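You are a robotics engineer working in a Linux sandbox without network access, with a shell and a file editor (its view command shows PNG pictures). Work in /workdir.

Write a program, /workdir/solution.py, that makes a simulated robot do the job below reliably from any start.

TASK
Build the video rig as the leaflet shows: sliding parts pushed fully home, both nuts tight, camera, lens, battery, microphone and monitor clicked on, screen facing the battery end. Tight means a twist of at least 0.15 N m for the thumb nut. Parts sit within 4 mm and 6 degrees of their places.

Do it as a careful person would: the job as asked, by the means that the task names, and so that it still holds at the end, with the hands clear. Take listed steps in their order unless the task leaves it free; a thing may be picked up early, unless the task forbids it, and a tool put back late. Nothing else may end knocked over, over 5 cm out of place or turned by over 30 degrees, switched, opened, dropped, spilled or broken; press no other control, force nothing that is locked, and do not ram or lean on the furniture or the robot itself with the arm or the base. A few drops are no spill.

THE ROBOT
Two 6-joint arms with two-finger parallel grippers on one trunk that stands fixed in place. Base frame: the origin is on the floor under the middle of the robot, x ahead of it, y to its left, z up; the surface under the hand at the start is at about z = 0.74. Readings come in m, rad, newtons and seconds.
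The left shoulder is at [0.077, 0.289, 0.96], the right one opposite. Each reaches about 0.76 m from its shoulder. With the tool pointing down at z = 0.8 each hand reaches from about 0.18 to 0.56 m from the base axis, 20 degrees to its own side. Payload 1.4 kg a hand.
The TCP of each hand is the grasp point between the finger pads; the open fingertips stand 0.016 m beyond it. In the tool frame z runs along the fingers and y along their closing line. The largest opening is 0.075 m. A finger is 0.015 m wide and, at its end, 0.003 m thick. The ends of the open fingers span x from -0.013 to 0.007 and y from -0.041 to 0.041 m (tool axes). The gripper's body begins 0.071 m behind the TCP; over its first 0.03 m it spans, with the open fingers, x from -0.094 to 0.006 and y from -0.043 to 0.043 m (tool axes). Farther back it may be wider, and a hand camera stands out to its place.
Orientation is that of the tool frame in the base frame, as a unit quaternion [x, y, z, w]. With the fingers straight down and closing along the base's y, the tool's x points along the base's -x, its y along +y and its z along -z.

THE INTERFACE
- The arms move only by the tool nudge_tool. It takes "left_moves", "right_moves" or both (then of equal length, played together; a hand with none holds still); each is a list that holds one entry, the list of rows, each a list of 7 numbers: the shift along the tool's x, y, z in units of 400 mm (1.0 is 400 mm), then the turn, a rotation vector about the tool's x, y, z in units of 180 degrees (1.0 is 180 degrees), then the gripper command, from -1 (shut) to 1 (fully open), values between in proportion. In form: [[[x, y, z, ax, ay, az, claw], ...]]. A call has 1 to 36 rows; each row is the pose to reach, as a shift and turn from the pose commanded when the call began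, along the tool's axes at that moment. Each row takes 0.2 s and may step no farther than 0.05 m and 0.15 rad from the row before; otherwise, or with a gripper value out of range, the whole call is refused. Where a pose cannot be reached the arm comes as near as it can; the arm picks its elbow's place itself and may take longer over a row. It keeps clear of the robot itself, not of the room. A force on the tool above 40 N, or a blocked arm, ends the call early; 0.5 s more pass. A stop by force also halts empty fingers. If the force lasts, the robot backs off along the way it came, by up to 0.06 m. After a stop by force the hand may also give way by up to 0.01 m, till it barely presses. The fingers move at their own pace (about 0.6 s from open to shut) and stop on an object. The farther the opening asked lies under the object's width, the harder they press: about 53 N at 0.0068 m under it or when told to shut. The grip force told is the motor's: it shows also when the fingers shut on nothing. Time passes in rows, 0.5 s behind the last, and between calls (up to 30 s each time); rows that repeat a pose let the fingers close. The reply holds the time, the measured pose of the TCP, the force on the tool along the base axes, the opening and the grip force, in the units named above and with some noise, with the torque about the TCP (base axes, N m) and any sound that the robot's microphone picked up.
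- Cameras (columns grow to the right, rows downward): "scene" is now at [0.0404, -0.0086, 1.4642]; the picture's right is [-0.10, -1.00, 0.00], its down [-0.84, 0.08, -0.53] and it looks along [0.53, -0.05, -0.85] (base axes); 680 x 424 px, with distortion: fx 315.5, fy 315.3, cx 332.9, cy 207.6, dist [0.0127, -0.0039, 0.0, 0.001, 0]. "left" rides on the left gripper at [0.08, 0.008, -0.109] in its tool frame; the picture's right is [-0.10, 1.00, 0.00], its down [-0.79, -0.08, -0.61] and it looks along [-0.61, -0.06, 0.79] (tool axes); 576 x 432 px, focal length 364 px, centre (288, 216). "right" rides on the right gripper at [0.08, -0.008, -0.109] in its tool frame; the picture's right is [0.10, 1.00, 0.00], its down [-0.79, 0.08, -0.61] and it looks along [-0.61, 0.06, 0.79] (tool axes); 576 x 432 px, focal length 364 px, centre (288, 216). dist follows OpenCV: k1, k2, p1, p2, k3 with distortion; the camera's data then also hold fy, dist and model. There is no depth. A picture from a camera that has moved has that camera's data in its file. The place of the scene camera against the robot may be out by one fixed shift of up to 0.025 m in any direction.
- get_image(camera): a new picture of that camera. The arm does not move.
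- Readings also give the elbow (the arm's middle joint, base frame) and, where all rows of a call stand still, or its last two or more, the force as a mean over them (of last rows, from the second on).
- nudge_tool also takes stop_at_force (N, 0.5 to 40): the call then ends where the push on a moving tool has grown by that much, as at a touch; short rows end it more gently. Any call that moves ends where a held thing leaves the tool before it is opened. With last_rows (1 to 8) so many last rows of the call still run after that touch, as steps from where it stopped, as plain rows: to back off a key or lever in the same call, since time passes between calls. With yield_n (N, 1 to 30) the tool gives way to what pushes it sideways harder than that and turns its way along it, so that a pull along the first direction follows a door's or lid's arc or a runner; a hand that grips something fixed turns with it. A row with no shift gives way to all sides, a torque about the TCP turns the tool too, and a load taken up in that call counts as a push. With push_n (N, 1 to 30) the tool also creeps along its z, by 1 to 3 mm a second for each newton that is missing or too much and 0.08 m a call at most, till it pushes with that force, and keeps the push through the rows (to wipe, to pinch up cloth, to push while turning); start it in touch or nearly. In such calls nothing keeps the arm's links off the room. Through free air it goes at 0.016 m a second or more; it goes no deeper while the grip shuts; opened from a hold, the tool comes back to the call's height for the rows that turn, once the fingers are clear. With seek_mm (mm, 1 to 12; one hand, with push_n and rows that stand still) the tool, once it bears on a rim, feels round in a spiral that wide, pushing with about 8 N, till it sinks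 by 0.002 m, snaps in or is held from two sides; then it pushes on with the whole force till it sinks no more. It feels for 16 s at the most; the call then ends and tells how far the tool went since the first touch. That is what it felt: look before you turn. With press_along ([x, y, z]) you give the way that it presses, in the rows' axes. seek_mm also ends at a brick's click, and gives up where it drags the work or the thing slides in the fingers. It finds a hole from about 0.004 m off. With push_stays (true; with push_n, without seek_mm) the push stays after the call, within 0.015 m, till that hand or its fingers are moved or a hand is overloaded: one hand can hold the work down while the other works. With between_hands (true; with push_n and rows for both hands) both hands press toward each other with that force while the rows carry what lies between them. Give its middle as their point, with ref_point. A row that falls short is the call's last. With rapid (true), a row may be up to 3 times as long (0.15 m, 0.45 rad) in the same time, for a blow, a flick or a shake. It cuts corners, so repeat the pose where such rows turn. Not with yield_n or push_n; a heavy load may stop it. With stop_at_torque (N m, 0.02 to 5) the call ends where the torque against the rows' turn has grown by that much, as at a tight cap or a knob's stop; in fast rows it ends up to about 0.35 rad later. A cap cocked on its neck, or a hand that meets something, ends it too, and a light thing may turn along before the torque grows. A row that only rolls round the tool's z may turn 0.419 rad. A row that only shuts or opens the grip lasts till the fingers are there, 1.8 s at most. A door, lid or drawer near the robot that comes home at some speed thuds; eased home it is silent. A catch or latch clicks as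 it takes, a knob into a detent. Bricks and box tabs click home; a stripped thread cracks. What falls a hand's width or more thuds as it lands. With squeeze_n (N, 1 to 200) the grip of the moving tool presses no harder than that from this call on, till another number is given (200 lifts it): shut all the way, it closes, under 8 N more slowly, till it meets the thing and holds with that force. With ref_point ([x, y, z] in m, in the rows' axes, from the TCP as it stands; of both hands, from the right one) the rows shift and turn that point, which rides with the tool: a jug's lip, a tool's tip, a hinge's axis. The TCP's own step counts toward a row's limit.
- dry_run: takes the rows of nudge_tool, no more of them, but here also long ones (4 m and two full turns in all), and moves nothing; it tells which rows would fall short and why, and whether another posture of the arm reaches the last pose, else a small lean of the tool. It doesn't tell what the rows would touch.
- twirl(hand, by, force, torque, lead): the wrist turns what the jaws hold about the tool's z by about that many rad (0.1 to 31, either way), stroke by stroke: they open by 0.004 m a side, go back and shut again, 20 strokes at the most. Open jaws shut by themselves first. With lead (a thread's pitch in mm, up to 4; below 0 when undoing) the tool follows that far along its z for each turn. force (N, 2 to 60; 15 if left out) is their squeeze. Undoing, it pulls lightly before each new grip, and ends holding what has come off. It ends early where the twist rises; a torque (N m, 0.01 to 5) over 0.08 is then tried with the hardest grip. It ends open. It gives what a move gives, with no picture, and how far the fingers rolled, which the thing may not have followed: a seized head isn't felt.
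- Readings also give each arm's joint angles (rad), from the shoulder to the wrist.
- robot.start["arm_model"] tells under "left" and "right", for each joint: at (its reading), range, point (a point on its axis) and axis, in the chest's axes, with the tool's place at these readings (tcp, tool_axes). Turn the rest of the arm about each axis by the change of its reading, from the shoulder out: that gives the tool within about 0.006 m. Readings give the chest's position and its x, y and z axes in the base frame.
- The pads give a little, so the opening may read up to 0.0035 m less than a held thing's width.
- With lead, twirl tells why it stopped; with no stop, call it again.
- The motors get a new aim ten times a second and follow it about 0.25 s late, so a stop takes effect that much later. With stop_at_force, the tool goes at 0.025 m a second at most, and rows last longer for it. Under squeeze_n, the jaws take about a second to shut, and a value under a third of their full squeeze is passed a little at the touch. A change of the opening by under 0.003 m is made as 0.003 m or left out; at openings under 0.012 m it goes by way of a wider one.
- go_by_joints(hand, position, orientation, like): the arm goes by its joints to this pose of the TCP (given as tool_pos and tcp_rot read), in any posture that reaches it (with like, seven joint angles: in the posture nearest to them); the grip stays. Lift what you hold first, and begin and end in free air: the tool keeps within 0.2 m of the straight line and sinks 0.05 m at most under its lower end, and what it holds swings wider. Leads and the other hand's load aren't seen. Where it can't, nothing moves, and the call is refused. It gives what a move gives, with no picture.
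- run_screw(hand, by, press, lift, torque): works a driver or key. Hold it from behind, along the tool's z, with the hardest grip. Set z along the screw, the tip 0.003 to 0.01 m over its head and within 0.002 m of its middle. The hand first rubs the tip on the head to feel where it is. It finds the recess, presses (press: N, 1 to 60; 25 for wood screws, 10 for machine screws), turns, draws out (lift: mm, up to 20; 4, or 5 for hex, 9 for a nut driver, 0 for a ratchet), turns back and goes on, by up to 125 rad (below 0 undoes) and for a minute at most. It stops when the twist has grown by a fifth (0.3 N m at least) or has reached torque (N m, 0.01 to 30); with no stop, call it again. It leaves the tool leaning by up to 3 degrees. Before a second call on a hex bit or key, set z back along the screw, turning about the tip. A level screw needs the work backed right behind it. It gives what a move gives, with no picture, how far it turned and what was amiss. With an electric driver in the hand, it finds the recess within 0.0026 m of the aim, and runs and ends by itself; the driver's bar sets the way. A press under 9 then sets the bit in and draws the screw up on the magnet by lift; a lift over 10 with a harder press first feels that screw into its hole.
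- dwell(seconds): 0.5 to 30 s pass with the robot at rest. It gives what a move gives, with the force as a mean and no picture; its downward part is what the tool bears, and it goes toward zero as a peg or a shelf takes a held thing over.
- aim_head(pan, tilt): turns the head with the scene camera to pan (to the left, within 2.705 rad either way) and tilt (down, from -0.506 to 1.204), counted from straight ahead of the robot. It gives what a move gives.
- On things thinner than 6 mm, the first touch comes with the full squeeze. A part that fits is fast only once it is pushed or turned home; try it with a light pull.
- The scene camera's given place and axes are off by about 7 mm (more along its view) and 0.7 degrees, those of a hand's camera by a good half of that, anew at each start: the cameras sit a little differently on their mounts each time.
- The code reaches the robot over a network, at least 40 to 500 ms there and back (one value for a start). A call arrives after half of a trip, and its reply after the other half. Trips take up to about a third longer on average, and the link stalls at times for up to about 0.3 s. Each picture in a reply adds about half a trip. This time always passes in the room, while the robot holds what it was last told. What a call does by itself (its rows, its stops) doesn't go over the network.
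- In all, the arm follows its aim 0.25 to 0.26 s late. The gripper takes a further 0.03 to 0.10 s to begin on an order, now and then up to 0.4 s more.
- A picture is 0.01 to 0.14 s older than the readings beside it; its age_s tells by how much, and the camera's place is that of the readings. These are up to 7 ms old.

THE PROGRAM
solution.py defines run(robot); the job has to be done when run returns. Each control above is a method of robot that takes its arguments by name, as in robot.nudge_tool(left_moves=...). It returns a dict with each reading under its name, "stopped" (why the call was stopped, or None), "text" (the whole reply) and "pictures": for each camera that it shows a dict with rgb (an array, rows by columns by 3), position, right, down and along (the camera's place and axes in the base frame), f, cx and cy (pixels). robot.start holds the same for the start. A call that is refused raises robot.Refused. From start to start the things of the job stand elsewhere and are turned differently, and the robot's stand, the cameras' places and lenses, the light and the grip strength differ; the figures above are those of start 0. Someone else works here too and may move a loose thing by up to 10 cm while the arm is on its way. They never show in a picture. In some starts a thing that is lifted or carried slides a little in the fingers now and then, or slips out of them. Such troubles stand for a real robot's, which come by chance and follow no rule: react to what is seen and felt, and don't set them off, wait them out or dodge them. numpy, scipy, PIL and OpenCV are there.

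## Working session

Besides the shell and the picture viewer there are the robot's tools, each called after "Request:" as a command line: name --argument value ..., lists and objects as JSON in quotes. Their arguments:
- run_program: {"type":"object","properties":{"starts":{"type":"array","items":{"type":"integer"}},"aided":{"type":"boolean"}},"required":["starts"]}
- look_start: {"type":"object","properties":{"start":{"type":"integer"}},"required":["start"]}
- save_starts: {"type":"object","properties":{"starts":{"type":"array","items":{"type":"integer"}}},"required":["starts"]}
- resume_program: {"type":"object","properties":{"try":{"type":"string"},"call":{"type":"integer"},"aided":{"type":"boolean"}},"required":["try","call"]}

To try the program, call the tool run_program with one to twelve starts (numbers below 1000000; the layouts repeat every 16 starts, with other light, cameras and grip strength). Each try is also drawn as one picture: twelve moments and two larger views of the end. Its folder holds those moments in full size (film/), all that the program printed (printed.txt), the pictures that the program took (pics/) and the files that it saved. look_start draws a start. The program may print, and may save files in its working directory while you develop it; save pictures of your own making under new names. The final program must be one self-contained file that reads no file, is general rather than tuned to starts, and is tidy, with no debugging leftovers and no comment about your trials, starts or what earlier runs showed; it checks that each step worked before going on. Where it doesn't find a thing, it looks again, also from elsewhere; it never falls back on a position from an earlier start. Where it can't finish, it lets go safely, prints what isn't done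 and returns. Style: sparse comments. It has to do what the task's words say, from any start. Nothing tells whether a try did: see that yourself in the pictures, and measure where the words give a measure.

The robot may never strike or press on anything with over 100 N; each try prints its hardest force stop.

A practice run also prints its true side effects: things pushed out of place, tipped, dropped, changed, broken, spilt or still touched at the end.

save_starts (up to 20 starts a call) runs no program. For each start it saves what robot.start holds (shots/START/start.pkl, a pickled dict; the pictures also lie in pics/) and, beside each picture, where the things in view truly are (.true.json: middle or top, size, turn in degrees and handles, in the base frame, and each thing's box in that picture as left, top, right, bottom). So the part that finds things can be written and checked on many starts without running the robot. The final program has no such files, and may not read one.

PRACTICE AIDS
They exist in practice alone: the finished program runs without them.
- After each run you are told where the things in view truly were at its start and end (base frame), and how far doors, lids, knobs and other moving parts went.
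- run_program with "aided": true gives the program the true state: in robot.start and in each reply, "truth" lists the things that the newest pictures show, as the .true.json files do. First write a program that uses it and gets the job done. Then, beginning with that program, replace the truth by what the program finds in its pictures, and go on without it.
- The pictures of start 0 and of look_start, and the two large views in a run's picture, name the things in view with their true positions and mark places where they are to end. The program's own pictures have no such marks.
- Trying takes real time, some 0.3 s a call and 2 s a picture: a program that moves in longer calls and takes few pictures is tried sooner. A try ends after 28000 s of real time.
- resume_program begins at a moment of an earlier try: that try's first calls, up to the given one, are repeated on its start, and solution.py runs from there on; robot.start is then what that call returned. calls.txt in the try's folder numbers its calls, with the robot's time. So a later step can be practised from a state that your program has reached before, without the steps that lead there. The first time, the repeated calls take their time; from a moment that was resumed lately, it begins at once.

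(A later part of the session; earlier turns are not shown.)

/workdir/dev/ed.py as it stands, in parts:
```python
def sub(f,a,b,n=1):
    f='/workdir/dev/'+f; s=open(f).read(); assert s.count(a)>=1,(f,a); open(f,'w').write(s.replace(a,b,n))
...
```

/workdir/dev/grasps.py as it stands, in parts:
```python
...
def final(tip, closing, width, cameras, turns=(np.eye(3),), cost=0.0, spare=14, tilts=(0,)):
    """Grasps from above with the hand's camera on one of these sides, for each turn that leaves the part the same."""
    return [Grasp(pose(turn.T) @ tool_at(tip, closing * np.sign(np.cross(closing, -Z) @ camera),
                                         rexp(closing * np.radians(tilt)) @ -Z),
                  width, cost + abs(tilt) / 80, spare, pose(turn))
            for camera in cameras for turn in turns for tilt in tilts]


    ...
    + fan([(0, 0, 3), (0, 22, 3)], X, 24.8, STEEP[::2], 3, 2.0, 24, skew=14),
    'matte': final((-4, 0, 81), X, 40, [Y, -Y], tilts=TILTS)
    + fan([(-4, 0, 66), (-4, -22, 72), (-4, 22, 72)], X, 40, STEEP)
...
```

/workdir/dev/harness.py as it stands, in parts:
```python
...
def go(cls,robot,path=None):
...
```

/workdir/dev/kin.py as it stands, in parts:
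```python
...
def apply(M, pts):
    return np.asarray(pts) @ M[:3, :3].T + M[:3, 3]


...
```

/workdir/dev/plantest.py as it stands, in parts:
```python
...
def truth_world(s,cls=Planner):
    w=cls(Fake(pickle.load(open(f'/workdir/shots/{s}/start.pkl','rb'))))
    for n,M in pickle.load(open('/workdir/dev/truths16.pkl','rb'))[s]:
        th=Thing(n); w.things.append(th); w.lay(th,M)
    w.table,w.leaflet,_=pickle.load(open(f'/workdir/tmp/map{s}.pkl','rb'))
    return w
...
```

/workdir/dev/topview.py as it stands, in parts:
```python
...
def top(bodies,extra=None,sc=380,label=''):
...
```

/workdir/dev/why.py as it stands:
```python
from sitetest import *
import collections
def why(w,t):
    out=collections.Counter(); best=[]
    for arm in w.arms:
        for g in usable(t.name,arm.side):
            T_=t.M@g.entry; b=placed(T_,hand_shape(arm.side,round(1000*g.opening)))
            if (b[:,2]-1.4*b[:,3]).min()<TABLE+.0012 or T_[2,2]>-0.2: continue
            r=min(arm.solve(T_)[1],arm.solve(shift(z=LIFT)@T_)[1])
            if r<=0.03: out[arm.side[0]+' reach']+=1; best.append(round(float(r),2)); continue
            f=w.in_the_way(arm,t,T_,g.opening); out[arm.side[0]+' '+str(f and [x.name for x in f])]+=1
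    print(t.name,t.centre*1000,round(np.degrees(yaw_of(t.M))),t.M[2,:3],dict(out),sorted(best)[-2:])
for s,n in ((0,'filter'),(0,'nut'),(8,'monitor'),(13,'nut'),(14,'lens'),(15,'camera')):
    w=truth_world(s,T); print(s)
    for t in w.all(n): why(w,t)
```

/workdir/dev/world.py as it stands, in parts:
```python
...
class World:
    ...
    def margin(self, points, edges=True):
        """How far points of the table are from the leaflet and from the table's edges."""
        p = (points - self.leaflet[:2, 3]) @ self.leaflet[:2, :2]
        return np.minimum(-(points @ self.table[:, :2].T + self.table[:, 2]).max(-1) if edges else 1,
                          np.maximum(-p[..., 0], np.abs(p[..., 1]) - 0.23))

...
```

```bash
cd /workdir/dev; cat build.py job.py
```

```text
from ground import *

# Shifts of the aim across the way, and how wide the part is stirred there.
PECKS = np.array([(0, 0, 4), (0, 0, 8), (0, 4, 8), (0, -4, 8), (0, 0, 8), (4, 0, 8), (-4, 0, 8)]) / 1000


def vagueness(view, model, M, others, point):
    """The variances of a model's pose at a point that a view like this would leave."""
    e, info, A = Edges(view, model, M, others, 2, 300), np.linalg.inv(spread(0.003, 0.02)), adjoint(shift(*-point))
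    if e.n >= 8:
        J = e.offsets(M)[1] / np.sqrt(1 + 0.4 * np.bincount(e.group)[e.group, None])
        info += J.T @ J
    return np.diag(A @ np.linalg.inv(info) @ A.T)


class Fitter(Preparer):
    """Looks at the rig, and gets a held part into its seat there."""

    def rig(self, *without):
        return rig_model(tuple(step for step in STEPS if step in self.done and step not in without))

    def beside_rig(self, view):
        return self.bodies(*(t for t in self.things if self.base in (t, t.carrier)), view=view)

    def vantage(self, arm, step, T):
        """A tool pose near T from which the rig shows well past the hand and its load."""
        thing = arm.held
        held, load, found = [(thing.model, inv(arm.mount) @ thing.offset)], skin_balls(thing.model, thing.offset), []
        for move in itertools.product((-0.12, -0.06, 0, 0.06, 0.12), (-0.1, -0.05, 0, 0.05, 0.1), (0.01, 0.05)):
            q, room = arm.solve(shift(*move) @ T)
            if room > 0.02 and self.clearance(arm, q, self.bodies(thing), load=load) > 0.012:
                variances = vagueness(arm.glance, self.rig(), inv(arm.at(q) @ arm.mount) @ self.base.M, held, step.mouth)
                found.append((variances @ [1, 1, 1, 0.01, 0.01, 0.01] + 5e-5 * np.dot(move, move), move))
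        return shift(*min(found, default=(0, 0.01 * Z))[1]) @ T

    def overlook(self, thing, step):
        """Takes an empty hand to where it sees well how deep a part sits on the rig."""
        B, point, found = self.base.M, apply(thing.offset, thing.model.centre), []
        for arm in self.arms:
            poses = [pose(rexp(RNG.normal(size=3) * 0.25) @ rz(RNG.uniform(-PI, PI)) @ DOWN, thing.centre)
                     @ shift(*RNG.uniform((-0.07, -0.08, -0.2), (0.07, 0.08, -0.07))) for _ in range(150)]
            qs, room = arm.solve(poses)
            for q in qs[room > 0.06][:30]:
                if self.clearance(arm, q, self.bodies(), FULL) > 0.022:
                    M = inv(arm.at(q) @ arm.mount) @ B
                    rig, part = (self.rig(step), M), (thing.model, M @ thing.offset)
                    variances = vagueness(arm.bare, *rig, [part], point) + vagueness(arm.bare, *part, [rig], thing.model.centre)
                    found.append((variances[:3] @ np.abs(step.way) * (1 + 0.5 * arm.parked), arm, q))
        if not found:
            raise Trouble(f'no hand can look at the {step.name}')
        _, arm, q = min(found, key=lambda f: f[0])
        dbg('  overlook', arm.side, round(np.sqrt(_) * 1000, 2), len(found))
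        arm.opening = 0
        self.travel(arm, arm.at(q), True)
        return arm

    def see_rig(self, view, model, parts=()):
        """The rig's match in this view, or None. The parts are on the rig, but not in its model."""
        M = inv(view.pose) @ self.base.M
        others, matches = [(t.model, M @ t.offset) for t in parts] + self.beside_rig(view), []
        for slide, spin in ((0.003, 0.025), (0.012, 0.1)):
            matches.append(Match(view, model, M, doubt(view, model, M, slide, spin), others))
            if matches[-1].score > 0.45:
                break
        match = max(matches, key=lambda m: m.score - 0.08 * matches.index(m))
        dbg('  rig', f'{match.score:.2f} {match.colours:.2f}', match.n, twist_between(M, match.M) * 1000, len(matches)); parts or shot(view, [(model, match.M)] + others)
        if match.score < 0.28 or match.colours < 0.5:
            return None
        if np.trace(match.cov[3:, 3:]) < 0.015 ** 2:
            self.lay(self.base, match.place)
            self.base.carrier.add(match)
            adjust(self.arms, self.spots)
            self.site = self.base.M
        return match

    def see_host(self, view, step, B):
        """The rig's pose as the part that takes the new one shows it, given that it is close to B."""
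        host, rest = (rig_model(tuple(s for s in self.done if (s.name == step.host) == k), (step.host == 'base') == k)
                      for k in (True, False))
        M, A = inv(view.pose) @ B, adjoint(shift(*step.mouth))
        others = [(rest, M)] * bool(rest) + self.beside_rig(view)
        fit = Fit(view, host, M, A @ spread(0.001, 0.004) @ A.T, others)
        dbg('  host', f'{fit.score:.2f}', fit.n, twist_between(M @ shift(*step.mouth), fit.M @ shift(*step.mouth)) * 1000); shot(view, [(host, fit.M)] + others)
        return view.pose @ fit.M

    def see_fitted(self, arm, thing, step):
        """Measures how deep a part sits on the rig. Returns the rig's pose as this hand sees it, or None."""
        view, model = arm.view(), self.rig(step)
        rig = self.see_rig(view, model, [thing])
        M = rig.M if rig else inv(view.pose) @ self.base.M
        A, way = adjoint(inv(thing.offset)), np.r_[step.way, 0, 0, 0] * (0.01 if step.depth > 0.03 else 0.005)
        cov = A @ (rig.cov if rig else doubt(view, model, M, 0.003, 0.02)) @ A.T + spread(0.0007, 0.008) + np.outer(way, way)
        part = Match(view, thing.model, M @ thing.offset, cov, [(model, M)] + self.beside_rig(view))
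        twist = twist_between(M @ thing.offset, part.M)
        depth = self.depth(thing, step, self.base.M) + np.linalg.norm(way) * way @ np.linalg.solve(cov, twist)
        dbg('  fitted', step.name, f'{part.score:.2f} {part.colours:.2f} {part.shown:.2f} depth {depth * 1000:.1f} of {step.depth * 1000}', twist * 1000); shot(view, [(model, M), (thing.model, part.M)])
        if part.score * part.colours < 0.25:
            return None
        thing.ride(self.base, step.at(min(depth, step.depth + 0.002)))
        return part.place @ inv(thing.offset)

    def depth(self, thing, step, B):
        """How far the part's leading point is past the mouth of its seat."""
        return (apply(inv(B) @ thing.M, step.lead) - step.mouth) @ step.way

    def poise(self, arm, step, B, aside=np.zeros(3), within=0.0007):
        offset = arm.held.offset
        arm.settle(B @ shift(*aside) @ step.at(-0.005) @ inv(offset), within, apply(offset, step.lead))

    def push(self, arm, thing, step, B, depth, force, aside=np.zeros(3), rows=4, wiggle=0.5, stir=0.0):
        """Aims the part at a depth with a force on top, stirs it so wide, and tells how deep it is then."""
        M, lead = B @ shift(*aside) @ step.at(depth) @ shift(*step.lead), thing.offset @ shift(*step.lead)
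        axes, poses = np.array([Y, np.cross(step.way, Y), step.way]), []
        for k, p in enumerate(spiral(stir)):
            rock = np.linalg.norm(p) * np.array([2.5 * np.sin(1.7 * k), 2.5 * np.cos(1.7 * k), 5 * np.sin(1.25 * k)])
            poses.append(M @ pose(rexp(rock @ axes), p @ axes) @ inv(lead))
        arm.lean(M @ inv(lead), force * B[:3, :3] @ step.way, lead[:3, 3], rows, wiggle, poses)
        dbg('  push', round(depth * 1000, 1), force, (apply(inv(B) @ thing.M, step.lead) - step.mouth) * 1000, rlog((inv(B) @ thing.M)[:3, :3]) * 1000, arm.force @ B[:3, :3])
        return self.depth(thing, step, B) - FLEX * force

    def peck(self, arm, step, B, aside, stir):
        """Brings the part up to the mouth of its seat, pushes lightly, and tells how deep it gets."""
        arm.slide(B @ shift(*aside) @ step.at(0.002) @ inv(arm.held.offset), shake=True)
        if stir:
            depth = np.clip(self.depth(arm.held, step, B), 0, 0.002)
            self.push(arm, arm.held, step, B, depth, 2.3, aside, 3, stir=stir)
        return self.push(arm, arm.held, step, B, 0.005, 3, aside, 6)

    def threads(self, arm, step, B):
        """Gives the nut a first turn, and tells whether it withstands a light pull then."""
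        thing, B = arm.held, B @ shift(*(apply(inv(B) @ arm.held.M, step.lead) - step.mouth) * [1, 1, 0])
        arm.slide(B @ step.at(0.005) @ step.twist @ inv(thing.offset), 0.028)
        thing.offset = thing.offset @ inv(step.twist)
        before = self.push(arm, thing, step, B, 0.002, 1)
        if before - self.push(arm, thing, step, B, before - 0.002, -3) < 0.003:
            return True
        thing.offset = thing.offset @ step.twist
        arm.slide(B @ step.at(-0.005) @ inv(thing.offset), 0.028)
        return False

    def enter(self, arm, step, anchor):
        thing = arm.held
        sight = unit(step.mouth - (step.at(0) @ inv(thing.offset) @ arm.mount)[:3, 3])
        hand = placed(step.at(0) @ inv(thing.offset), hand_shape(arm.side, round(1000 * arm.width)))
        side = max(pm(unit(np.cross(step.way, sight))),
                   key=lambda s: body_distance(hand, [(self.rig(), shift(*-0.007 * s))]))
        rim = (X * np.sign(side[0] + 1e-9) if step.name == 'filter' else side) * 0.007
        for attempt, (u, v, stir) in enumerate(PECKS):
            if attempt % 4 == 0:
                self.poise(arm, step, anchor, rim, 0.002)
                view = arm.view()
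                self.check_hold(arm, view)
                B = self.see_host(view, step, anchor)
                # A touch on the rim tells how far the picture misjudges the distance.
                likely, error = 3 * sight * (sight @ step.way) + step.way, self.peck(arm, step, B, rim, 0)
                B = B @ shift(*likely * np.clip(error, -0.004, 0.003) / (likely @ step.way))
                B = B @ shift(*step.way * min(error + 0.004, 0))
                self.push(arm, thing, step, B, -0.005, 0, rim, 3, 0)
            aside = u * side + v * np.cross(step.way, side)
            self.poise(arm, step, B, aside)
            depth = self.peck(arm, step, B, aside, stir)
            if 0.0008 < depth < step.caught:
                depth = self.push(arm, thing, step, B, 0.005, 6, rows=2, stir=0.004)
            if depth > step.caught and (step.name != 'nut' or self.threads(arm, step, B)):
                return B
            self.push(arm, thing, step, B, -0.005, 0, aside, 3, 0)
        raise Trouble(f'the {step.name} does not go on')

    def drive(self, arm, thing, step, B, depth):
        """Slides the part on to this depth, harder and with some rocking where it lags. Tells how deep it gets."""
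        reached, force, stuck = self.depth(thing, step, B), 2, False
        while reached < depth - 0.002 and force <= min(step.force, 12):
            aim, before = min(reached + 0.02, depth), reached
            reached = self.push(arm, thing, step, B, aim, force, rows=int((aim - reached) / 0.003) + 2,
                                stir=0.003 * (stuck and reached < depth - 0.005))
            stuck = reached < before + 0.003
            force += 2 * (stuck or reached < aim - 0.008)
        return reached

    def bring(self, arm, step):
        thing = arm.held
        thing.offset, arm.seat, arm.origin = (M @ inv(arm.grasp.turn) for M in (thing.offset, arm.seat, arm.origin))
        self.travel(arm, self.vantage(arm, step, self.base.M @ step.at(-0.012) @ inv(thing.offset)), True)
        view = arm.view()
        self.check_hold(arm, view)
        rig = self.see_rig(view, self.rig())
        if not rig:
            raise Missing(self.base)
        hand = placed(step.at(step.held) @ inv(thing.offset), hand_shape(arm.side, round(1000 * arm.width)))
        if body_distance(hand, [(self.rig(), np.eye(4))]) < -0.0015:
            raise Trouble(f'the {step.name} has slid in the fingers')
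        B = self.see_host(view, step, rig.place)
        self.travel(arm, B @ step.at(-0.012) @ inv(thing.offset))
        return B
from build import *

PITCH, ROLL = 0.001, 0.14


def longest_stroke(arm, M, G):
    """The longest run of tool poses, a row apart, that turn a nut at M clockwise."""
    poses = np.array([M @ pose(rz(-ROLL * k)) @ G for k in range(65)])
    room = np.minimum(np.minimum(arm.solve(poses)[1], arm.solve(shift(z=0.03) @ poses)[1] + 0.05), 0.3)
    for count, least in [(n, 0.13) for n in range(19, 5, -1)] + [(6, 0.05)]:
        runs = np.lib.stride_tricks.sliding_window_view(room, count).min(1)
        if runs.max() > least:
            return poses[runs.argmax():][:count]
    return poses[:0]


class Builder(Fitter):
    """Takes the leaflet's steps."""

    def release(self, arm, thing, step, B, opening):
        depth = min(self.depth(thing, step, B), step.depth)
        with contextlib.suppress(Trouble):
            self.push(arm, thing, step, B, depth - 0.008 * (not opening), 0)
        thing.ride(self.base, step.at(depth))
        self.let_go(arm, opening)
        arm.slide(self.away(arm, arm.tool, -arm.tool[:3, 2]), 0.01)

    @contextlib.contextmanager
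    def braced(self, arm):
        """Holds the base down with the other hand's fingertips."""
        other, brace = self.other(arm), self.brace_for(arm, arm.q, self.base.M)
        if not brace:
            yield
            return
        arm.busy, other.opening = True, 0
        try:
            self.travel(other, self.base.M @ brace.G @ shift(z=-0.05), True)
            rig = self.see_rig(other.view(), self.rig())
            B = rig.place if rig else self.base.M
            other.slide(B @ brace.G @ shift(z=-0.045))
            other.settle(shift(z=0.005) @ B @ brace.G, 0.002)
            other.lean(B @ brace.G, -4 * Z, 0.016 * Z)
            other.lean(other.tool, -23 * Z, 0.016 * Z, 6)
            dbg('  brace', twist_between(B @ brace.G, other.tool) * 1000, other.force @ B[:3, :3])
            yield
        finally:
            with contextlib.suppress(Trouble):
                arm.lean(arm.goal, 0 * Z, 0 * Z)
                if not other.parked:
                    other.lean(other.goal, 0 * Z, 0 * Z)
                    other.slide(self.away(other, other.tool, -other.tool[:3, 2]), 0.01)
                    self.park(other)
            arm.busy = False

    def click(self, arm, thing, step, B):
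        """Pushes ever harder until the part clicks."""
        with self.braced(arm) if step.way is X and not arm.clicked else contextlib.nullcontext():
            for force in range(7, step.force + 1, 3):
                self.push(arm, thing, step, B, step.depth, force, rows=2, wiggle=0.3)
                if arm.clicked:
                    break
        if arm.held and not arm.clicked:
            raise Trouble(f'the {step.name} does not click')
        thing.fast = True

    def screw(self, arm, thing, step, B, grasp):
        """Runs the nut down in strokes with a light grip, until it withstands a firm twist."""
        depth = self.depth(thing, step, self.base.M)
        stroke = longest_stroke(arm, B @ thing.offset, grasp.G)
        k = np.argmin([gap(T, arm.goal)[1] for T in stroke] or [0])
        if not len(stroke):
            raise Trouble('the nut is out of reach')
        arm.settle(stroke[k])
        try:
            for _ in range(int(70 / ROLL / len(stroke))):
                arm.follow(stroke[k::-1], True)
                arm.correct(0.002)
                arm.grip(0, squeeze_n=15)
                if abs(arm.width - grasp.width) > 0.005:
                    raise Trouble('the grip on the nut failed')
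                arm.follow([*stroke[1:], stroke[-1]])
                twist, k = arm.twist, len(stroke) - 1
                dbg('  stroke', len(stroke), round(depth * 1000, 1), round(arm.width * 1000, 1), round(twist, 2), twist_between(arm.goal, arm.tool) * 1000, arm.reply[arm.side + '_moment'])
                if twist > 0.17 or depth > step.depth + 0.001:
                    thing.fast = self.tighten(arm)
                    if thing.fast:
                        break
                arm.grip(grasp.opening)
                sink = PITCH * k * ROLL / (2 * PI)
                stroke, depth = shift(z=-sink * (depth < step.depth)) @ stroke, depth + sink
        finally:
            thing.ride(self.base, step.at(min(depth, step.depth)))
            self.let_go(arm, grasp.opening)
        arm.slide(self.away(arm, arm.tool, Z), 0.01)

    def tighten(self, arm):
        """Twists the nut firmly with the hardest grip, and tells whether it withstands that."""
        arm.grip(0, squeeze_n=200)
        for _ in range(3):
            arm.lean(arm.tool, np.r_[0, 0, 0, -0.5 * Z], 0 * Z, 3, 0.4)
            dbg('  tighten', round(arm.twist, 2), twist_between(arm.goal, arm.tool) * 1000, arm.reply[arm.side + '_moment'], round(arm.width * 1000, 1))
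        return arm.twist > 0.35

    def push_on(self, thing, step):
        """Brings a part that is on the rig the rest of its way."""
        B, options = self.base.M, []
        for arm, g in itertools.product(self.arms, ONWARD.get(step.name) or GRASPS[step.name]):
            if g.turn is None:
                continue
            G, cost = g.turn @ g.G, g.cost + thing.failed.count((arm, g))
            if step.name == 'nut':
                stroke = longest_stroke(arm, thing.M, G)
                G, cost = (inv(thing.M) @ stroke[0], cost + 40 / len(stroke)) if len(stroke) else (G, np.inf)
            T = np.array([shift(z=0.03) @ thing.M, thing.M, B @ step.place]) @ G
            qs, room = arm.solve(T)
            if room.min() > 0 and min(self.clearance(arm, q, self.bodies(thing), g.width + 0.006) for q in qs) > 0.0005:
                options.append((cost + strain(arm, T[1:]).max() + 0.1 * np.abs(qs[0] - arm.q).sum(), arm, g, G))
        cost, arm, g, G = min(options, key=lambda o: o[0], default=[np.inf] * 4)
        if not np.isfinite(cost):
            raise Trouble(f'the {step.name} is out of reach')
        dbg('push on', step.name, arm.side, g.width, round(cost, 1))
        thing.failed.append((arm, g))
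        arm.opening, G = g.opening, shift(*-0.008 * step.way * (not g.width)) @ G
        self.travel(arm, self.away(arm, thing.M @ G, -(thing.M @ G)[:3, 2]), True)
        B = self.see_fitted(arm, thing, step)
        if B is None:
            self.shortfall(thing, step)
            raise Trouble(f'the {step.name} does not show')
        if step.name == 'nut':
            self.screw(arm, thing, step, B, g)
            return arm
        arm.settle(B @ thing.offset @ G)
        arm.grip(0)
        arm.clicked = False
        thing.ride(arm, inv(arm.tool) @ B @ thing.offset if g.width else inv(g.G))
        try:
            self.drive(arm, thing, step, B, step.depth)
            self.click(arm, thing, step, B) if step.clicks else self.push(arm, thing, step, B, step.depth, step.force)
        finally:
            self.release(arm, thing, step, B, g.opening)
        return arm

    def fit(self, arm):
        """Puts the held part on the rig, as far as this grasp allows."""
        thing, step, arm.clicked = arm.held, self.step, False
        B, safe = self.bring(arm, step), min(0.5 * step.held, 0.03) - 0.002
        try:
            B = self.enter(arm, step, B)
            if step.name != 'nut' and self.drive(arm, thing, step, B, step.held) < safe:
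                raise Trouble(f'the {step.name} jams')
            if step.clicks:
                self.click(arm, thing, step, B)
            elif step.held == step.depth:
                self.push(arm, thing, step, B, step.depth, step.force)
        except Trouble:
            depth = max(self.depth(thing, step, B), 0)
            if not arm.clicked and self.push(arm, thing, step, B, -0.012, -2, rows=int(depth / 0.003) + 6) < safe:
                raise
            # What withstands that pull in its place is fast, though no click was heard.
            thing.fast = arm.clicked or step.clicks and depth > step.depth - 0.002
        self.release(arm, thing, step, B, arm.grasp.opening)

    def shortfall(self, thing, step, arm=None):
        """How far a part on the rig is from home, seen by this hand or else from a better place."""
        for attempt in range(3):
            if self.see_fitted(arm if arm and not attempt else self.overlook(thing, step), thing, step) is not None:
                return step.depth - self.depth(thing, step, self.base.M)
        if not self.see_rig(self.overlook(thing, step).view(), self.rig(step)):
            raise Missing(self.base)
        self.done.pop(step, None)
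        self.lay(thing, thing.M)
        thing.fast = False
        raise Missing(thing)

    def advance(self):
        """Does what comes next for the present step, and tells whether the step is done then."""
        step, things = self.step, self.all(self.step.name)
        thing = next((t for t in things if t.carrier is self.base and t not in self.done.values()), None)
        if thing:
            arm = self.push_on(thing, step)
        else:
            keep_out = outline(lanes(self.site, STEPS[STEPS.index(step):]))
            leg = min((self.plan(t, step, keep_out) for t in things if t.lying), key=lambda leg: leg.cost)
            arm, thing = leg.arm, leg.thing
            if not arm:
                thing.astray = True
                raise Trouble(f'there is no way to take the {thing.name}')
            self.carry_out(leg, self.fit)
            if leg.place is not None or step.held < step.depth:
                return False
        if self.shortfall(thing, step, arm) > 0.0025 and self.shortfall(thing, step) > 0.003:
            raise Trouble(f'the {step.name} is not home')
        if (step.clicks or step.name == 'nut') and not thing.fast:
            raise Trouble(f'the {step.name} is not fast')
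        thing.ride(self.base, step.place)
        self.done[step] = thing
        return True

    def review(self):
        """Looks whether a sliding part has come back out, and takes its step again if so."""
        for step, thing in list(self.done.items()):
            if step.way is X and not step.clicks:
                if all(self.shortfall(thing, step) > 0.002 for _ in range(2)):
                    del self.done[step]
                    break
                thing.ride(self.base, step.place)
        return True

    def persist(self, action):
        """Repeats an action until it tells that it is done, and gets out of troubles on the way."""
        troubles, caught = 0, False
        for _ in range(50):
            try:
                for arm in self.arms:
                    if caught and not arm.parked:
                        self.set_free(arm)
                caught = False
                for thing in self.things:
                    if thing.astray:
                        self.search(thing)
                if action():
                    return
            except (Trouble, self.robot.Refused) as trouble:
                dbg('TROUBLE', trouble)
                troubles, caught = troubles + 1, True
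                if troubles > 7 or isinstance(trouble, Hopeless):
                    raise
        raise Trouble('it takes too many tries')

    def withdraw(self):
        """Lets go of whatever is held, low over the table, and takes the hands clear."""
        for arm in self.arms:
            for action in (self.set_free, self.lower, self.park):
                with contextlib.suppress(Trouble, self.robot.Refused):
                    if not arm.parked:
                        action(arm)

    def lower(self, arm):
        if arm.held:
            low = np.vstack([skin_balls(arm.held.model, arm.held.M), arm.balls(arm.q)])
            with contextlib.suppress(Trouble):
                arm.slide(shift(z=-min(table_distance(low), body_distance(low, self.bodies(arm.held), 0.3))) @ arm.tool)
            self.lay(arm.held, arm.held.M)
            self.let_go(arm, arm.grasp.opening)
            arm.slide(self.away(arm, arm.tool, Z))

    def build(self):
        self.survey()
        dbg(self.mark('survey'))
        self.carry_on()

    def carry_on(self):
        if not self.done:
            self.rate_sites()
            self.persist(self.make_room)
        dbg(self.mark('room'))
        reviews = 0
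        while len(self.done) < len(STEPS):
            self.step = next(step for step in STEPS if step not in self.done)
            again = any(step in self.done for step in STEPS[STEPS.index(self.step):])
            self.persist(self.advance)
            if (again or self.step.name in ('focus', 'filter', 'monitor')) and reviews < 10:
                self.persist(self.review)
                reviews += 1
            dbg(self.mark(self.step.name))


def run(robot):
    builder = Builder(robot)
    try:
        builder.build()
    except (Trouble, robot.Refused) as trouble:
        print(f'Stopped: {trouble}. Not done:', ', '.join(step.name for step in STEPS if step not in builder.done))
    builder.withdraw()
```

```bash
cd /workdir/dev; cat world.py plantest.py; cat p.sh ed.py
```

```text
from arm import *
from detect import *

PLAIN = ('base', 'full rod rest', 'full filter rest', 'plate', 'focus', 'battery', 'mic')
KINDS = PLAIN + ('camera', 'full lens rest', 'matte', 'monitor', 'nut', 'nut')
# Turns about a part's middle that leave it looking much the same.
TWINS = {'camera': [rz(PI)], 'battery': [rx(PI), rx(QUARTER), rx(-QUARTER)], 'matte': [rz(PI)], 'lens': [rz(PI)]}


def yaw_of(M):
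    return np.arctan2(M[1, 0] - M[0, 1], M[0, 0] + M[1, 1])


def turned(model, M, R):
    return M @ pose(R, model.centre - R @ model.centre)


def doubt(view, model, M, slide, spin, shift=0.0025, turn=0.012):
    """Covariance of a pose in a view: the camera's own, and the thing's sliding and spinning on the table."""
    A, up = adjoint(inv(M)), M[:3, :3].T @ view.up
    spinning = np.r_[np.cross(model.centre, up), up]
    cov = A @ spread(shift, turn) @ A.T + spin ** 2 * np.outer(spinning, spinning)
    cov[:3, :3] += slide ** 2 * (np.eye(3) - np.outer(up, up))
    return cov


class Match(Fit):
    """A fit, with how much of the thing shows and how well edges and colours agree."""

    def __init__(self, view, model, M, cov, others=(), wide=True):
        super().__init__(view, model, M, cov, others, wide)
        self.view = view
        self.shown, self.colours, surroundings = agreement(view, model, self.M, others)
        self.quality = self.score * self.colours * (0.5 + 0.5 * surroundings)

    @property
    def place(self):
        return self.view.pose @ self.M


class Spot:
    """Where a thing lies on the table, with its sightings there."""

    def __init__(self, M, stance):
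        P = M @ inv(stance)
        self.P = self.first = on_table(P[0, 3], P[1, 3], yaw_of(P))
        self.stance, self.sightings = stance, []

    @property
    def M(self):
        return self.P @ self.stance

    def add(self, match):
        view, A = match.view, adjoint(inv(match.M))
        K = np.linalg.inv(np.eye(6) + match.info @ A @ spread(0.0015, 0.008) @ A.T)
        self.sightings.append((view.arm, view.read, view.arm.mount @ match.M, K @ match.info, K @ match.pull))


def adjust(arms, spots, rounds=2, tolerance=3.0):
    """Fits the arms' joint errors and the spots to all sightings."""
    spots = [s for s in spots if s.sightings]
    firmness = np.r_[np.tile(1 / ERROR_SPREAD ** 2, 2), np.tile([400, 400, 50], len(spots))]
    for _ in range(rounds):
        H, g = np.diag(firmness), np.zeros(len(firmness))
        for arm, k in zip(arms, (slice(0, 12), slice(12, 24))):
            g[k] = H[k, k] @ (USUAL_ERRORS - arm.errors) - arm.tip_firmness @ arm.errors
            H[k, k] += arm.tip_firmness
        for i, spot in enumerate(spots):
            B = adjoint(inv(spot.stance))[:, [0, 1, 5]]
            g[26 + 3 * i] = firmness[26] * yaw_of(inv(spot.P) @ spot.first)
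            for arm, read, seen, W, pull in spot.sightings:
                M = arm.at(read + arm.error_at(read)) @ seen
                J = arm.sensitivity(read, M[:3, 3])
                A, off = np.hstack([-(M[:3, :3].T @ J.reshape(2, 3, 12)).reshape(6, 12), B]), twist_between(M, spot.M)
                k = np.r_[12 * arms.index(arm) + np.arange(12), 24 + 3 * i + np.arange(3)]
                weight = 1 / (1 + off @ W @ off / tolerance ** 2)
                H[np.ix_(k, k)] += weight * A.T @ W @ A
                g[k] += weight * A.T @ (pull - W @ off)
        step = np.linalg.solve(H, g)
        for arm, change in zip(arms, step[:24].reshape(2, 12)):
            arm.errors = arm.errors + change
        for spot, (x, y, yaw) in zip(spots, step[24:].reshape(-1, 3)):
            spot.P = spot.P @ pose(rz(yaw), (x, y, 0))


class Thing:
    """A part or a rest. It rides on a carrier: a spot, a hand or the base."""

    def __init__(self, name):
        self.name, self.model, self.carrier, self.offset = name, MODELS[name], None, np.eye(4)
        self.failed = []
        self.astray = self.elusive = self.stuck = self.fast = False

    def ride(self, carrier, offset=np.eye(4)):
        self.carrier, self.offset, self.astray = carrier, offset, False

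    @property
    def M(self):
        return self.carrier.M @ self.offset

    @property
    def centre(self):
        return apply(self.M, self.model.centre)

    @property
    def lying(self):
        return isinstance(self.carrier, Spot)

    @property
    def loose(self):
        return self.lying and self.name != 'base'

    @property
    def portable(self):
        cradled = self.name in ('rod', 'filter') and self.centre[2] > TABLE + 0.015
        return self.loose and self.name not in CRADLED and not cradled and not self.stuck


@functools.lru_cache(400)
def candidates(view, name, fallen=False):
    model, found = MODELS[name], []
    for _, k, P in rough_poses(view, name, range(len(STANCES[name] if fallen else USUAL[name]))):
        M = inv(view.pose) @ P @ STANCES[name][k]
        found.append(Match(view, model, M, doubt(view, model, M, 0.003, 0.14, 0.006, 0.035)))
        found[-1].stance = STANCES[name][k]
    return [m for m in found if m.shown > 0.4 and m.quality > 0.2]


class World:
    """What is known of the things and of the arms' errors."""

    def __init__(self, robot):
        self.robot, self.arms, self.done = robot, [Arm(robot, side) for side in SIDE], {}
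        self.things, self.spots, self.table, self.leaflet = [], [], np.zeros((1, 3)), on_table(0.55, 0.05, 0)

    def all(self, name):
        return [t for t in self.things if t.name == name]

    @property
    def base(self):
        return self.all('base')[0]

    def bodies(self, *without, view=None):
        frame = inv(view.pose) if view else np.eye(4)
        bodies = [(t.model, frame @ t.M) for t in self.things if t not in without and t.carrier]
        return bodies + [(SLAB, frame)] * bool(view)

    def lay(self, thing, M, stance=None):
        if stance is None:
            stance = max(STANCES[thing.name], key=lambda S: M[2, :3] @ S[2, :3] - abs(M[2, 3] - TABLE - S[2, 3]))
        self.spots.append(Spot(M, stance))
        thing.ride(self.spots[-1])

    def match(self, view, thing, slide=0.002, spin=0.03, M=None):
        M = inv(view.pose) @ (thing.M if M is None else M)
        return Match(view, thing.model, M, doubt(view, thing.model, M, slide, spin), self.bodies(thing, view=view))

    def matches(self, views, thing, M=None):
        centre = apply(thing.M if M is None else M, thing.model.centre)
        found = []
        for view in views:
            c = apply(inv(view.pose), centre)
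            if 0.03 < c[2] < 0.7 and view.inside(view.project(c), -0.5 * thing.model.radius * view.f / c[2]):
                found.append(self.match(view, thing, 0.003, 0.05, M))
        return [m for m in found if m.shown > 0.25]

    def gone(self, thing, views):
        """Whether these views show that a thing is no longer in its place."""
        looks = [agreement(v, thing.model, inv(v.pose) @ thing.M, self.bodies(thing, view=v))[:2] + (v,) for v in views
                 if 0.08 < apply(inv(v.pose), thing.centre)[2] < 0.55]
        looks = [(colours, view) for shown, colours, view in looks if shown > 0.55]
        if not looks or max(colours for colours, _ in looks) > 0.6:
            return False
        matches = [self.match(view, thing, 0.006, 0.08) for _, view in looks]
        return all(m.quality < 0.22 and m.shown > 0.4 for m in matches)

    def best_twin(self, thing, matches, lead=0.0):
        """The turn of a thing that its looks speak for, if not the one assumed."""
        def vote(m, R):
            if thing.name == 'matte':
                return (self.match(m.view, thing, 0.005, 0.08, turned(thing.model, m.place, R)).quality - m.quality) / 5
            return preference(m.view, thing.model, m.M, turned(thing.model, m.M, R), self.bodies(thing, view=m.view))

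        votes = [(sum(vote(m, R) for m in matches), R) for R in TWINS.get(thing.name, [])]
        most, R = max(votes, key=lambda v: v[0], default=(0, None))
        return R if most > lead else None

    def find(self, thing, views, fallen=False):
        """Looks for a thing anywhere in these views, and lays it where it is found."""
        model, guesses, best, most = thing.model, [], None, 0.08
        for m in sorted((m for v in views for m in candidates(v, thing.name, fallen)), key=lambda m: -m.quality):
            spot = Spot(m.place, m.stance)
            free = body_distance(skin_balls(model, spot.M), self.bodies(thing)) > -0.004 and body_distance(
                np.r_[apply(spot.M, model.centre), 0][None], self.bodies(thing)) > 0.008
            near = [gap(spot.P, g.P) for g in guesses if g.stance is spot.stance]
            if free and len(guesses) < 6 and not any(d < 0.02 and (a < 0.3 or thing.name == 'nut') for d, a in near):
                guesses.append(spot)
        for spot in guesses:
            matches = self.matches(views, thing, spot.M)
            support = sum(m.shown * (m.quality - 0.28) for m in matches)
            if support > most:
                best, most = (spot, matches), support
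        if not best:
            return False
        spot, matches = best
        R = self.best_twin(thing, matches)
        self.lay(thing, spot.M if R is None else turned(model, spot.M, R))
        for m in matches if R is None else self.matches(views, thing):
            if m.quality > 0.3:
                thing.carrier.add(m)
        adjust(self.arms, self.spots)
        return True

    def calibrate(self, views):
        """A first fit of the arms' errors, on the things that are hard to mistake."""
        spots = []
        for name in PLAIN:
            found = [max(c, key=lambda m: m.quality) for c in (candidates(v, name) for v in views) if c]
            if found:
                best = max(found, key=lambda m: m.quality)
                spots.append(Spot(best.place, best.stance))
                for m in found:
                    d, a = gap(m.place, best.place)
                    if m.quality > 0.35 and d < 0.12 and a < 0.5:
                        spots[-1].add(m)
        for tolerance in (20, 8, 3):
            adjust(self.arms, spots, 3, tolerance)
        self.spots += spots
        return spots

    def map_table(self, views):
        """The outline of as much of the table as has been seen, and the foot of the leaflet."""
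        x, y = np.meshgrid(np.arange(0.1, 1.0, 0.01), np.arange(-0.8, 0.8, 0.01))
        points, votes = np.stack([x, y, 0 * x + TABLE], -1), 0
        for view in views:
            P = apply(inv(view.pose), points)
            seen = np.where(P[..., 2] > 0.05, view.class_at(view.project(P)), len(CLASSES) - 1)
            votes = votes + np.eye(len(CLASSES))[seen] / np.sum(P * P, -1, keepdims=True)
        green, light = (votes[..., CLASSES.index(k)] / (votes[..., :-1].sum(-1) + 1) for k in ('table', 'light'))
        mask = cv2.morphologyEx((green > 0.23).astype(np.uint8), cv2.MORPH_OPEN, np.ones((4, 4), np.uint8))
        _, labels, stats, _ = cv2.connectedComponentsWithStats(mask)
        if len(stats) > 1:
            self.table = ConvexHull(points[labels == 1 + stats[1:, cv2.CC_STAT_AREA].argmax(), :2]).equations
        u, v = np.meshgrid(np.arange(-30, 31), np.arange(-30, 31))
        most = 0.8
        for yaw in np.radians(np.arange(-20, 21, 2)):
            behind, aside = u * np.cos(yaw) + v * np.sin(yaw), np.abs(v * np.cos(yaw) - u * np.sin(yaw))
            inside = (behind > 0) & (behind < 8) & (aside < 22)
            around = (np.abs(behind) < 4) & (aside < 26) & ~inside
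            score = cv2.filter2D(light - green, -1, inside / inside.sum()) + cv2.filter2D(green, -1, around / around.sum())
            if score.max() > most:
                most, self.leaflet = score.max(), on_table(x.flat[score.argmax()], y.flat[score.argmax()], yaw)

    def margin(self, points, edges=True):
        """How far points of the table are from the leaflet and from the table's edges."""
        p = (points - self.leaflet[:2, 3]) @ self.leaflet[:2, :2]
        return np.minimum(-(points @ self.table[:, :2].T + self.table[:, 2]).max(-1) if edges else 1,
                          np.maximum(-p[..., 0], np.abs(p[..., 1]) - 0.23))

    def take_stock(self, views):
        """Finds the things that are still unknown, and parts the rests from what lies on them."""
        for thing in [t for t in self.things if not t.carrier]:
            if self.find(thing, views) and thing.name.startswith('full '):
                rest = Thing(thing.name[5:])
                self.lay(rest, thing.M)
                self.things[self.things.index(thing)] = rest
                for name, place in CRADLED[rest.name]:
                    self.things.append(Thing(name))
                    self.lay(self.things[-1], thing.M @ shift(*np.array(place) / 1000), STANCES[name][-1])
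        return all(t.carrier for t in self.things)
import sys; sys.path.insert(0,'/workdir/dev')
from plan import *
from data import NAMES,true_pose,truths
import pickle,time
class Fake:
    def __init__(s,start): s.start=start
def truth_world(s,cls=Planner):
    w=cls(Fake(pickle.load(open(f'/workdir/shots/{s}/start.pkl','rb'))))
    for n,M in pickle.load(open('/workdir/dev/truths16.pkl','rb'))[s]:
        th=Thing(n); w.things.append(th); w.lay(th,M)
    w.table,w.leaflet,_=pickle.load(open(f'/workdir/tmp/map{s}.pkl','rb'))
    return w
if __name__=='__main__':
  print({n:len(usable(n,'left')) for n in GRASPS})
  for s in map(int,sys.argv[1:]):
    w=truth_world(s); B=on_table(0.36,-0.03,-PI/2); out=[]; t0=time.time()
    w.things=[t for t in w.things if t.name!='base']; keep=outline(lanes(B)); w.site=B
    for step in STEPS:
        c=w.all(step.name)
        if not c: continue
        c.sort(key=lambda t:w.plan(t,step,keep)[0]); r=w.plan(c[0],step,keep)
        out.append(step.name[:3]+':'+('FAIL' if r.arm is None else ''.join(a.side[0] for p,a,g,M in w.path[::2])+('*' if r.grasp.skewed else '')+('' if r.thing is c[0] else '['+r.thing.name+']')+f'/{r[0]:.1f}'))
        w.things.remove(c[0])
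    print(s,round(time.time()-t0),' '.join(out),flush=True)
#!/bin/bash
# p.sh run-prefix [grep -v pattern]
grep -vE "${2:-push|host|vantage|\[ov}" /workdir/runs/$1*/log.txt | cut -c1-${W:-130}
def sub(f,a,b,n=1):
    f='/workdir/dev/'+f; s=open(f).read(); assert s.count(a)>=1,(f,a); open(f,'w').write(s.replace(a,b,n))
def cut(f,a,b,new):
    f='/workdir/dev/'+f; s=open(f).read(); i=s.index(a); j=s.index(b,i+1) if b else len(s); open(f,'w').write(s[:i]+new+s[j:])
```

```bash
cd /workdir/dev; export OMP_NUM_THREADS=1 OPENBLAS_NUM_THREADS=1; cat topview.py; time python why.py; cat > /workdir/solution.py <<'E'
import sys; sys.path.insert(0,'/workdir/dev')
from harness import *
from job import *
def run(robot): go(Builder,robot)
E
```

```text
import sys; sys.path.insert(0,'/workdir/dev')
from data import *
def top(bodies,extra=None,sc=380,label=''):
    W,H=int(1.3*sc),int(0.78*sc); im=np.full((H,W,3),235,np.uint8)
    px=lambda p:np.rint(np.c_[(0.68-p[:,1])*sc,(0.80-p[:,0])*sc]).astype(np.int32)
    for s in (1,-1):
        c=px(np.array([[0.06,0.3*s]]))[0]; cv2.circle(im,tuple(map(int,c)),int(0.5*sc),(200,200,200)); cv2.circle(im,tuple(map(int,c)),3,(0,0,0),-1)
    for n,M in sorted(bodies,key=lambda b:'rest' not in b[0]):
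        m=MODELS[n]
        for lo,hi,p in zip(m.lo,m.hi,m.paint):
            P=apply(M,corners(*zip(lo,hi))); cv2.fillConvexPoly(im,cv2.convexHull(px(P)),tuple(RGB[p][::-1]))
        if n=='base':
            for y in(-0.045,0.045): cv2.polylines(im,[px(apply(M,[(-0.0775,y,0),(-0.21,y,0)]))],False,(255,0,255))
    cv2.putText(im,label,(3,14),0,0.5,(0,0,255),1); return im
if __name__=='__main__':
    ims=[]
    for s in range(16):
        th=[true_pose(t) for t in truths(s) if t['name'] in NAMES]
        b=[t for t in truths(s) if t['name']=='rig base'][0]
        ims.append(top(th,label=f"{s} {b['centre'][:2]} {b['yaw']} n={len(th)}"))
    cv2.imwrite('tmp/m.png',np.vstack([np.hstack(ims[i:i+4]) for i in range(0,16,4)]))
0
filter [669.  473.  794.9] -90 [0. 0. 1.] {'l reach': 73, 'l []': 1, 'r reach': 74} [-0.77, 0.01]
0
nut [ 365. -353.  748.] -66 [0. 0. 1.] {'l reach': 216, 'r reach': 74, 'r []': 137, "r ['battery']": 3, 'r None': 2} [0.02, 0.02]
nut [660. -45. 748.] -89 [0. 0. 1.] {'l reach': 216, 'r reach': 214, 'r []': 1, "r ['mic']": 1} [-0.67, -0.35]
8
monitor [ 349.  -489.   752.5] 71 [ 1.   0.  -0.1] {'l reach': 33, 'r []': 18, "r ['plate']": 2, 'r None': 4, 'r reach': 9} [-0.65, 0.02]
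13
nut [561.  44. 748.] -102 [0. 0. 1.] {'l reach': 208, "l ['base']": 4, 'l []': 4, 'r reach': 210, "r ['mic']": 1, "r ['base']": 2, 'r []': 3} [-0.18, -0.17]
nut [236. -94. 748.] 140 [0. 0. 1.] {'l []': 89, 'l None': 45, 'l reach': 80, "l ['base']": 1, "l ['lens']": 1, 'r []': 97, 'r reach': 61, 'r None': 58} [0.02, 0.02]
14
lens [194.  47. 770.] -89 [0. 0. 1.] {'l None': 15, 'l reach': 13, 'r reach': 18, 'r None': 10} [-0.19, -0.03]
15
camera [ 217. -305.  769.] 95 [0. 1. 0.] {'l None': 2, 'l reach': 30, 'r reach': 7, 'r None': 25} [0.0, 0.02]
real	0m4.470s
user	0m4.393s
sys	0m0.072s
```

```bash
cd /workdir/dev; export OMP_NUM_THREADS=1 OPENBLAS_NUM_THREADS=1; (time python sitetest.py 0 1 2 3 4 5 6 7 > ../tmp/s1.txt 2>&1) & (python sitetest.py 8 9 10 11 12 13 14 15 > ../tmp/s2.txt 2>&1); wait; cat ../tmp/s1.txt ../tmp/s2.txt
```

```text
0 [[541, 92, -150], [440, -100, -40]] [inf]->[15.8] 9s >mic >cam D D D D D D 
    rod:l0.0 rod:l0.0 foc:ll0.0 cam:rr0.0 len:l0.0 mat:FAIL bat:rrr0.0 fil:FAIL pla:rr0.0 nut:r0.0 nut:FAIL mic:r0.0 mon:rrr0.2
/workdir/dev/ground.py:123: RuntimeWarning: divide by zero encountered in scalar divide
  self.drag(between(self.base.M, self.site, 1 / np.ceil(strokes(self.base.M, self.site))))
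/workdir/dev/kin.py:150: RuntimeWarning: invalid value encountered in multiply
  return pose(A[:3, :3] @ rexp(t * rlog(A[:3, :3].T @ B[:3, :3])), A[:3, 3] + t * (B[:3, 3] - A[:3, 3]))
Traceback (most recent call last):
  File "/workdir/dev/sitetest.py", line 12, in <module>
    if w.make_room(): break
       ~~~~~~~~~~~^^
  File "/workdir/dev/ground.py", line 113, in make_room
    self.site, way, things = self.choose_site()
                             ~~~~~~~~~~~~~~~~^^
  File "/workdir/dev/ground.py", line 56, in choose_site
    room = nearness(LANE, sites, thing) - spare - 0.045 * (thing.centre[2] > TABLE + 0.04 and not thing.portable)
           ~~~~~~~~^^^^^^^^^^^^^^^^^^^^
  File "/workdir/dev/ground.py", line 16, in nearness
    return shape.query((points - sites[:, None, :2, 3]) @ sites[:, :2, :2], distance_upper_bound=0.1)[0].min(1)
           ~~~~~~~~~~~^^^^^^^^^^^^^^^^^^^^^^^^^^^^^^^^^^^^^^^^^^^^^^^^^^^^^^^^^^^^^^^^^^^^^^^^^^^^^^^
  File "scipy/spatial/_ckdtree.pyx", line 794, in scipy.spatial._ckdtree.cKDTree.query
ValueError: 'x' must be finite, check for nan or inf values
8 [[452, 90, 0], [460, 100, 30]] [inf]->[4.4] 5s >len D 
    rod:l0.0 rod:l0.0 foc:r0.0 cam:rll0.0 len:r0.0 mat:FAIL bat:rll0.1 fil:l0.2 pla:rr0.4 nut:l0.0 nut:l0.0 mic:rl0.0 mon:FAIL
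9 [[409, -37, -111], [380, -100, -80]] [6.]->[3.1] 6s >len D D 
    rod:l0.0 rod:l0.0 foc:l0.2 cam:rrr0.0 len:l0.0 mat:FAIL bat:rr0.0 fil:l0.2 pla:r0.0 nut:l0.4 nut:r0.6 mic:ll0.0 mon:rrr0.0
10 [[377, -79, 19], [400, -80, -50]] [inf]->[7.3] 6s D D D 
    rod:l0.0 rod:l0.0 foc:ll0.0 cam:rrr0.0 len:l0.0 mat:FAIL bat:rrr0.0 fil:l0.1 pla:r0.0 nut:lr0.0 nut:lr0.0 mic:rr0.0 mon:rrr0.2
11 [[300, -111, 76], [340, -80, -120]] [27.4]->[1.8] 10s >foc >nut D D D D D D 
    rod:l0.0 rod:l0.0 foc:l0.0 cam:r0.0 len:l0.2 mat:FAIL bat:rrr0.2 fil:l0.2 pla:r0.0 nut:l0.0 nut:r[monitor]rr0.0 mic:rrl0.0 mon:rr0.0
12 [[492, -105, -45], [420, -120, -40]] [inf]->[1.8] 5s >len D D 
    rod:l0.0 rod:l0.0 foc:l0.0 cam:rrr0.0 len:l0.0 mat:FAIL bat:rrr0.0 fil:l0.4 pla:r0.0 nut:r0.0 nut:r0.0 mic:rrr0.0 mon:rrr0.2
13 [[430, 81, 23], [400, 60, 50]] [8.9]->[5.8] 6s >nut D D 
    rod:l0.0 rod:l0.0 foc:ll0.0 cam:rll0.0 len:rr0.0 mat:FAIL bat:rr0.4 fil:l0.2 pla:r0.2 nut:l0.0 nut:FAIL mic:rrr0.0 mon:rll0.2
14 [[387, 85, -89], [356, 15, -96]] [3.8]->[0.8] 8s >foc >bat D D 
    rod:l0.0 rod:l0.0 foc:l0.0 cam:rrr0.0 len:FAIL mat:FAIL bat:ll0.0 fil:l0.2 pla:r0.8 nut:l0.0 nut:rl0.0 mic:rr0.4 mon:rrr0.2
15 [[445, 122, 162], [360, 0, -120]] [inf]->[0.6] 6s >len D D D D 
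    rod:l0.0 rod:l0.0 foc:l0.2 cam:FAIL len:l0.0 mat:FAIL bat:rrl0.0 fil:l0.2 pla:r0.2 nut:l0.0 nut:r0.1 mic:rl0.0 mon:rrr0.0
real	0m30.740s
user	0m30.076s
sys	0m0.423s
```

```bash
cd /workdir/dev; export OMP_NUM_THREADS=1 OPENBLAS_NUM_THREADS=1; grep -n "STANCES\|USUAL" detect.py | head; sed -n '/^def stance/,/^STANCES/p' detect.py | head -40; python - <<'E'
from ed import *
sub('grasps.py',"final((-4, 0, 81), X, 40","final((-4, 0, 83), X, 40")
E
cat > topv.py <<'E'
from plantest import *
from topview import top
import cv2
ims=[]
for s in map(int,sys.argv[1:]):
    w=truth_world(s); sc=600
    im=top([(t.name,t.M) for t in w.things],sc=sc,label=str(s))
    px=lambda p:np.rint(np.c_[(0.68-p[:,1])*sc,(0.80-p[:,0])*sc]).astype(np.int32)
    cv2.polylines(im,[px(np.array([[0,.44],[.15,.44],[.15,-.44],[0,-.44]]))],False,(0,0,0))
    cv2.polylines(im,[px(apply(w.leaflet,[(0,-.23,0),(0,.23,0)]))],False,(0,0,255))
    g=np.stack(np.meshgrid(np.arange(0,.8,.005),np.arange(-.62,.68,.005)),-1).reshape(-1,2); m=w.margin(g)
    for p in px(g[np.abs(m)<0.003]): cv2.circle(im,tuple(map(int,p)),1,(0,160,0))
    ims.append(im)
while len(ims)%2: ims.append(0*ims[0])
cv2.imwrite('/workdir/tmp/m.png',np.vstack([np.hstack(ims[i:i+2]) for i in range(0,len(ims),2)]))
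E
python topv.py 0 8 13 14 15 1
```

```text
16:USUAL = {name: [np.eye(3)] for name in SHAPES}
17:USUAL.update(camera=[np.eye(3), rx(QUARTER), rx(-QUARTER)], battery=[np.eye(3), ry(QUARTER)],
22:STANCES = {name: [stance(name, R) for R in USUAL[name] + FALLEN.get(name, [])] for name in SHAPES}
24:    STANCES[name].append(shift(-MODELS[name].centre[0], 0, place[2] / 1000))
48:    model, S, distance = MODELS[name], STANCES[name][k], 0.45
105:                p = on_level(view, ray, TABLE + apply(STANCES[name][k], model.centre)[2])
def stance(name, R=np.eye(3)):
    """The pose of a part that lies turned by R, with its middle over the origin and the table at z = 0."""
    model = MODELS[name]
    return pose(R, -np.r_[(R @ model.centre)[:2], (model.skin @ R[2]).min()])


def on_table(x, y, yaw):
    return pose(rz(yaw), (x, y, TABLE))


QUARTER = PI / 2
# The ways in which each thing can lie: the usual ones, and those after a fall.
USUAL = {name: [np.eye(3)] for name in SHAPES}
USUAL.update(camera=[np.eye(3), rx(QUARTER), rx(-QUARTER)], battery=[np.eye(3), ry(QUARTER)],
             mic=[np.eye(3), rx(1.6), rx(-1.6)], monitor=[np.eye(3), ry(-1.69)], filter=[ry(QUARTER)])
FALLEN = {'focus': [ry(1.3), ry(-1.3)], 'matte': [ry(QUARTER), ry(-QUARTER)], 'lens': [ry(-QUARTER)],
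          'camera': [ry(QUARTER), ry(-QUARTER)], 'battery': [ry(-QUARTER), rx(QUARTER), rx(-QUARTER), rx(PI)],
          'monitor': [rx(QUARTER), rx(-QUARTER), ry(1.69)], 'nut': [rx(PI), ry(QUARTER)]}
STANCES = {name: [stance(name, R) for R in USUAL[name] + FALLEN.get(name, [])] for name in SHAPES}
```

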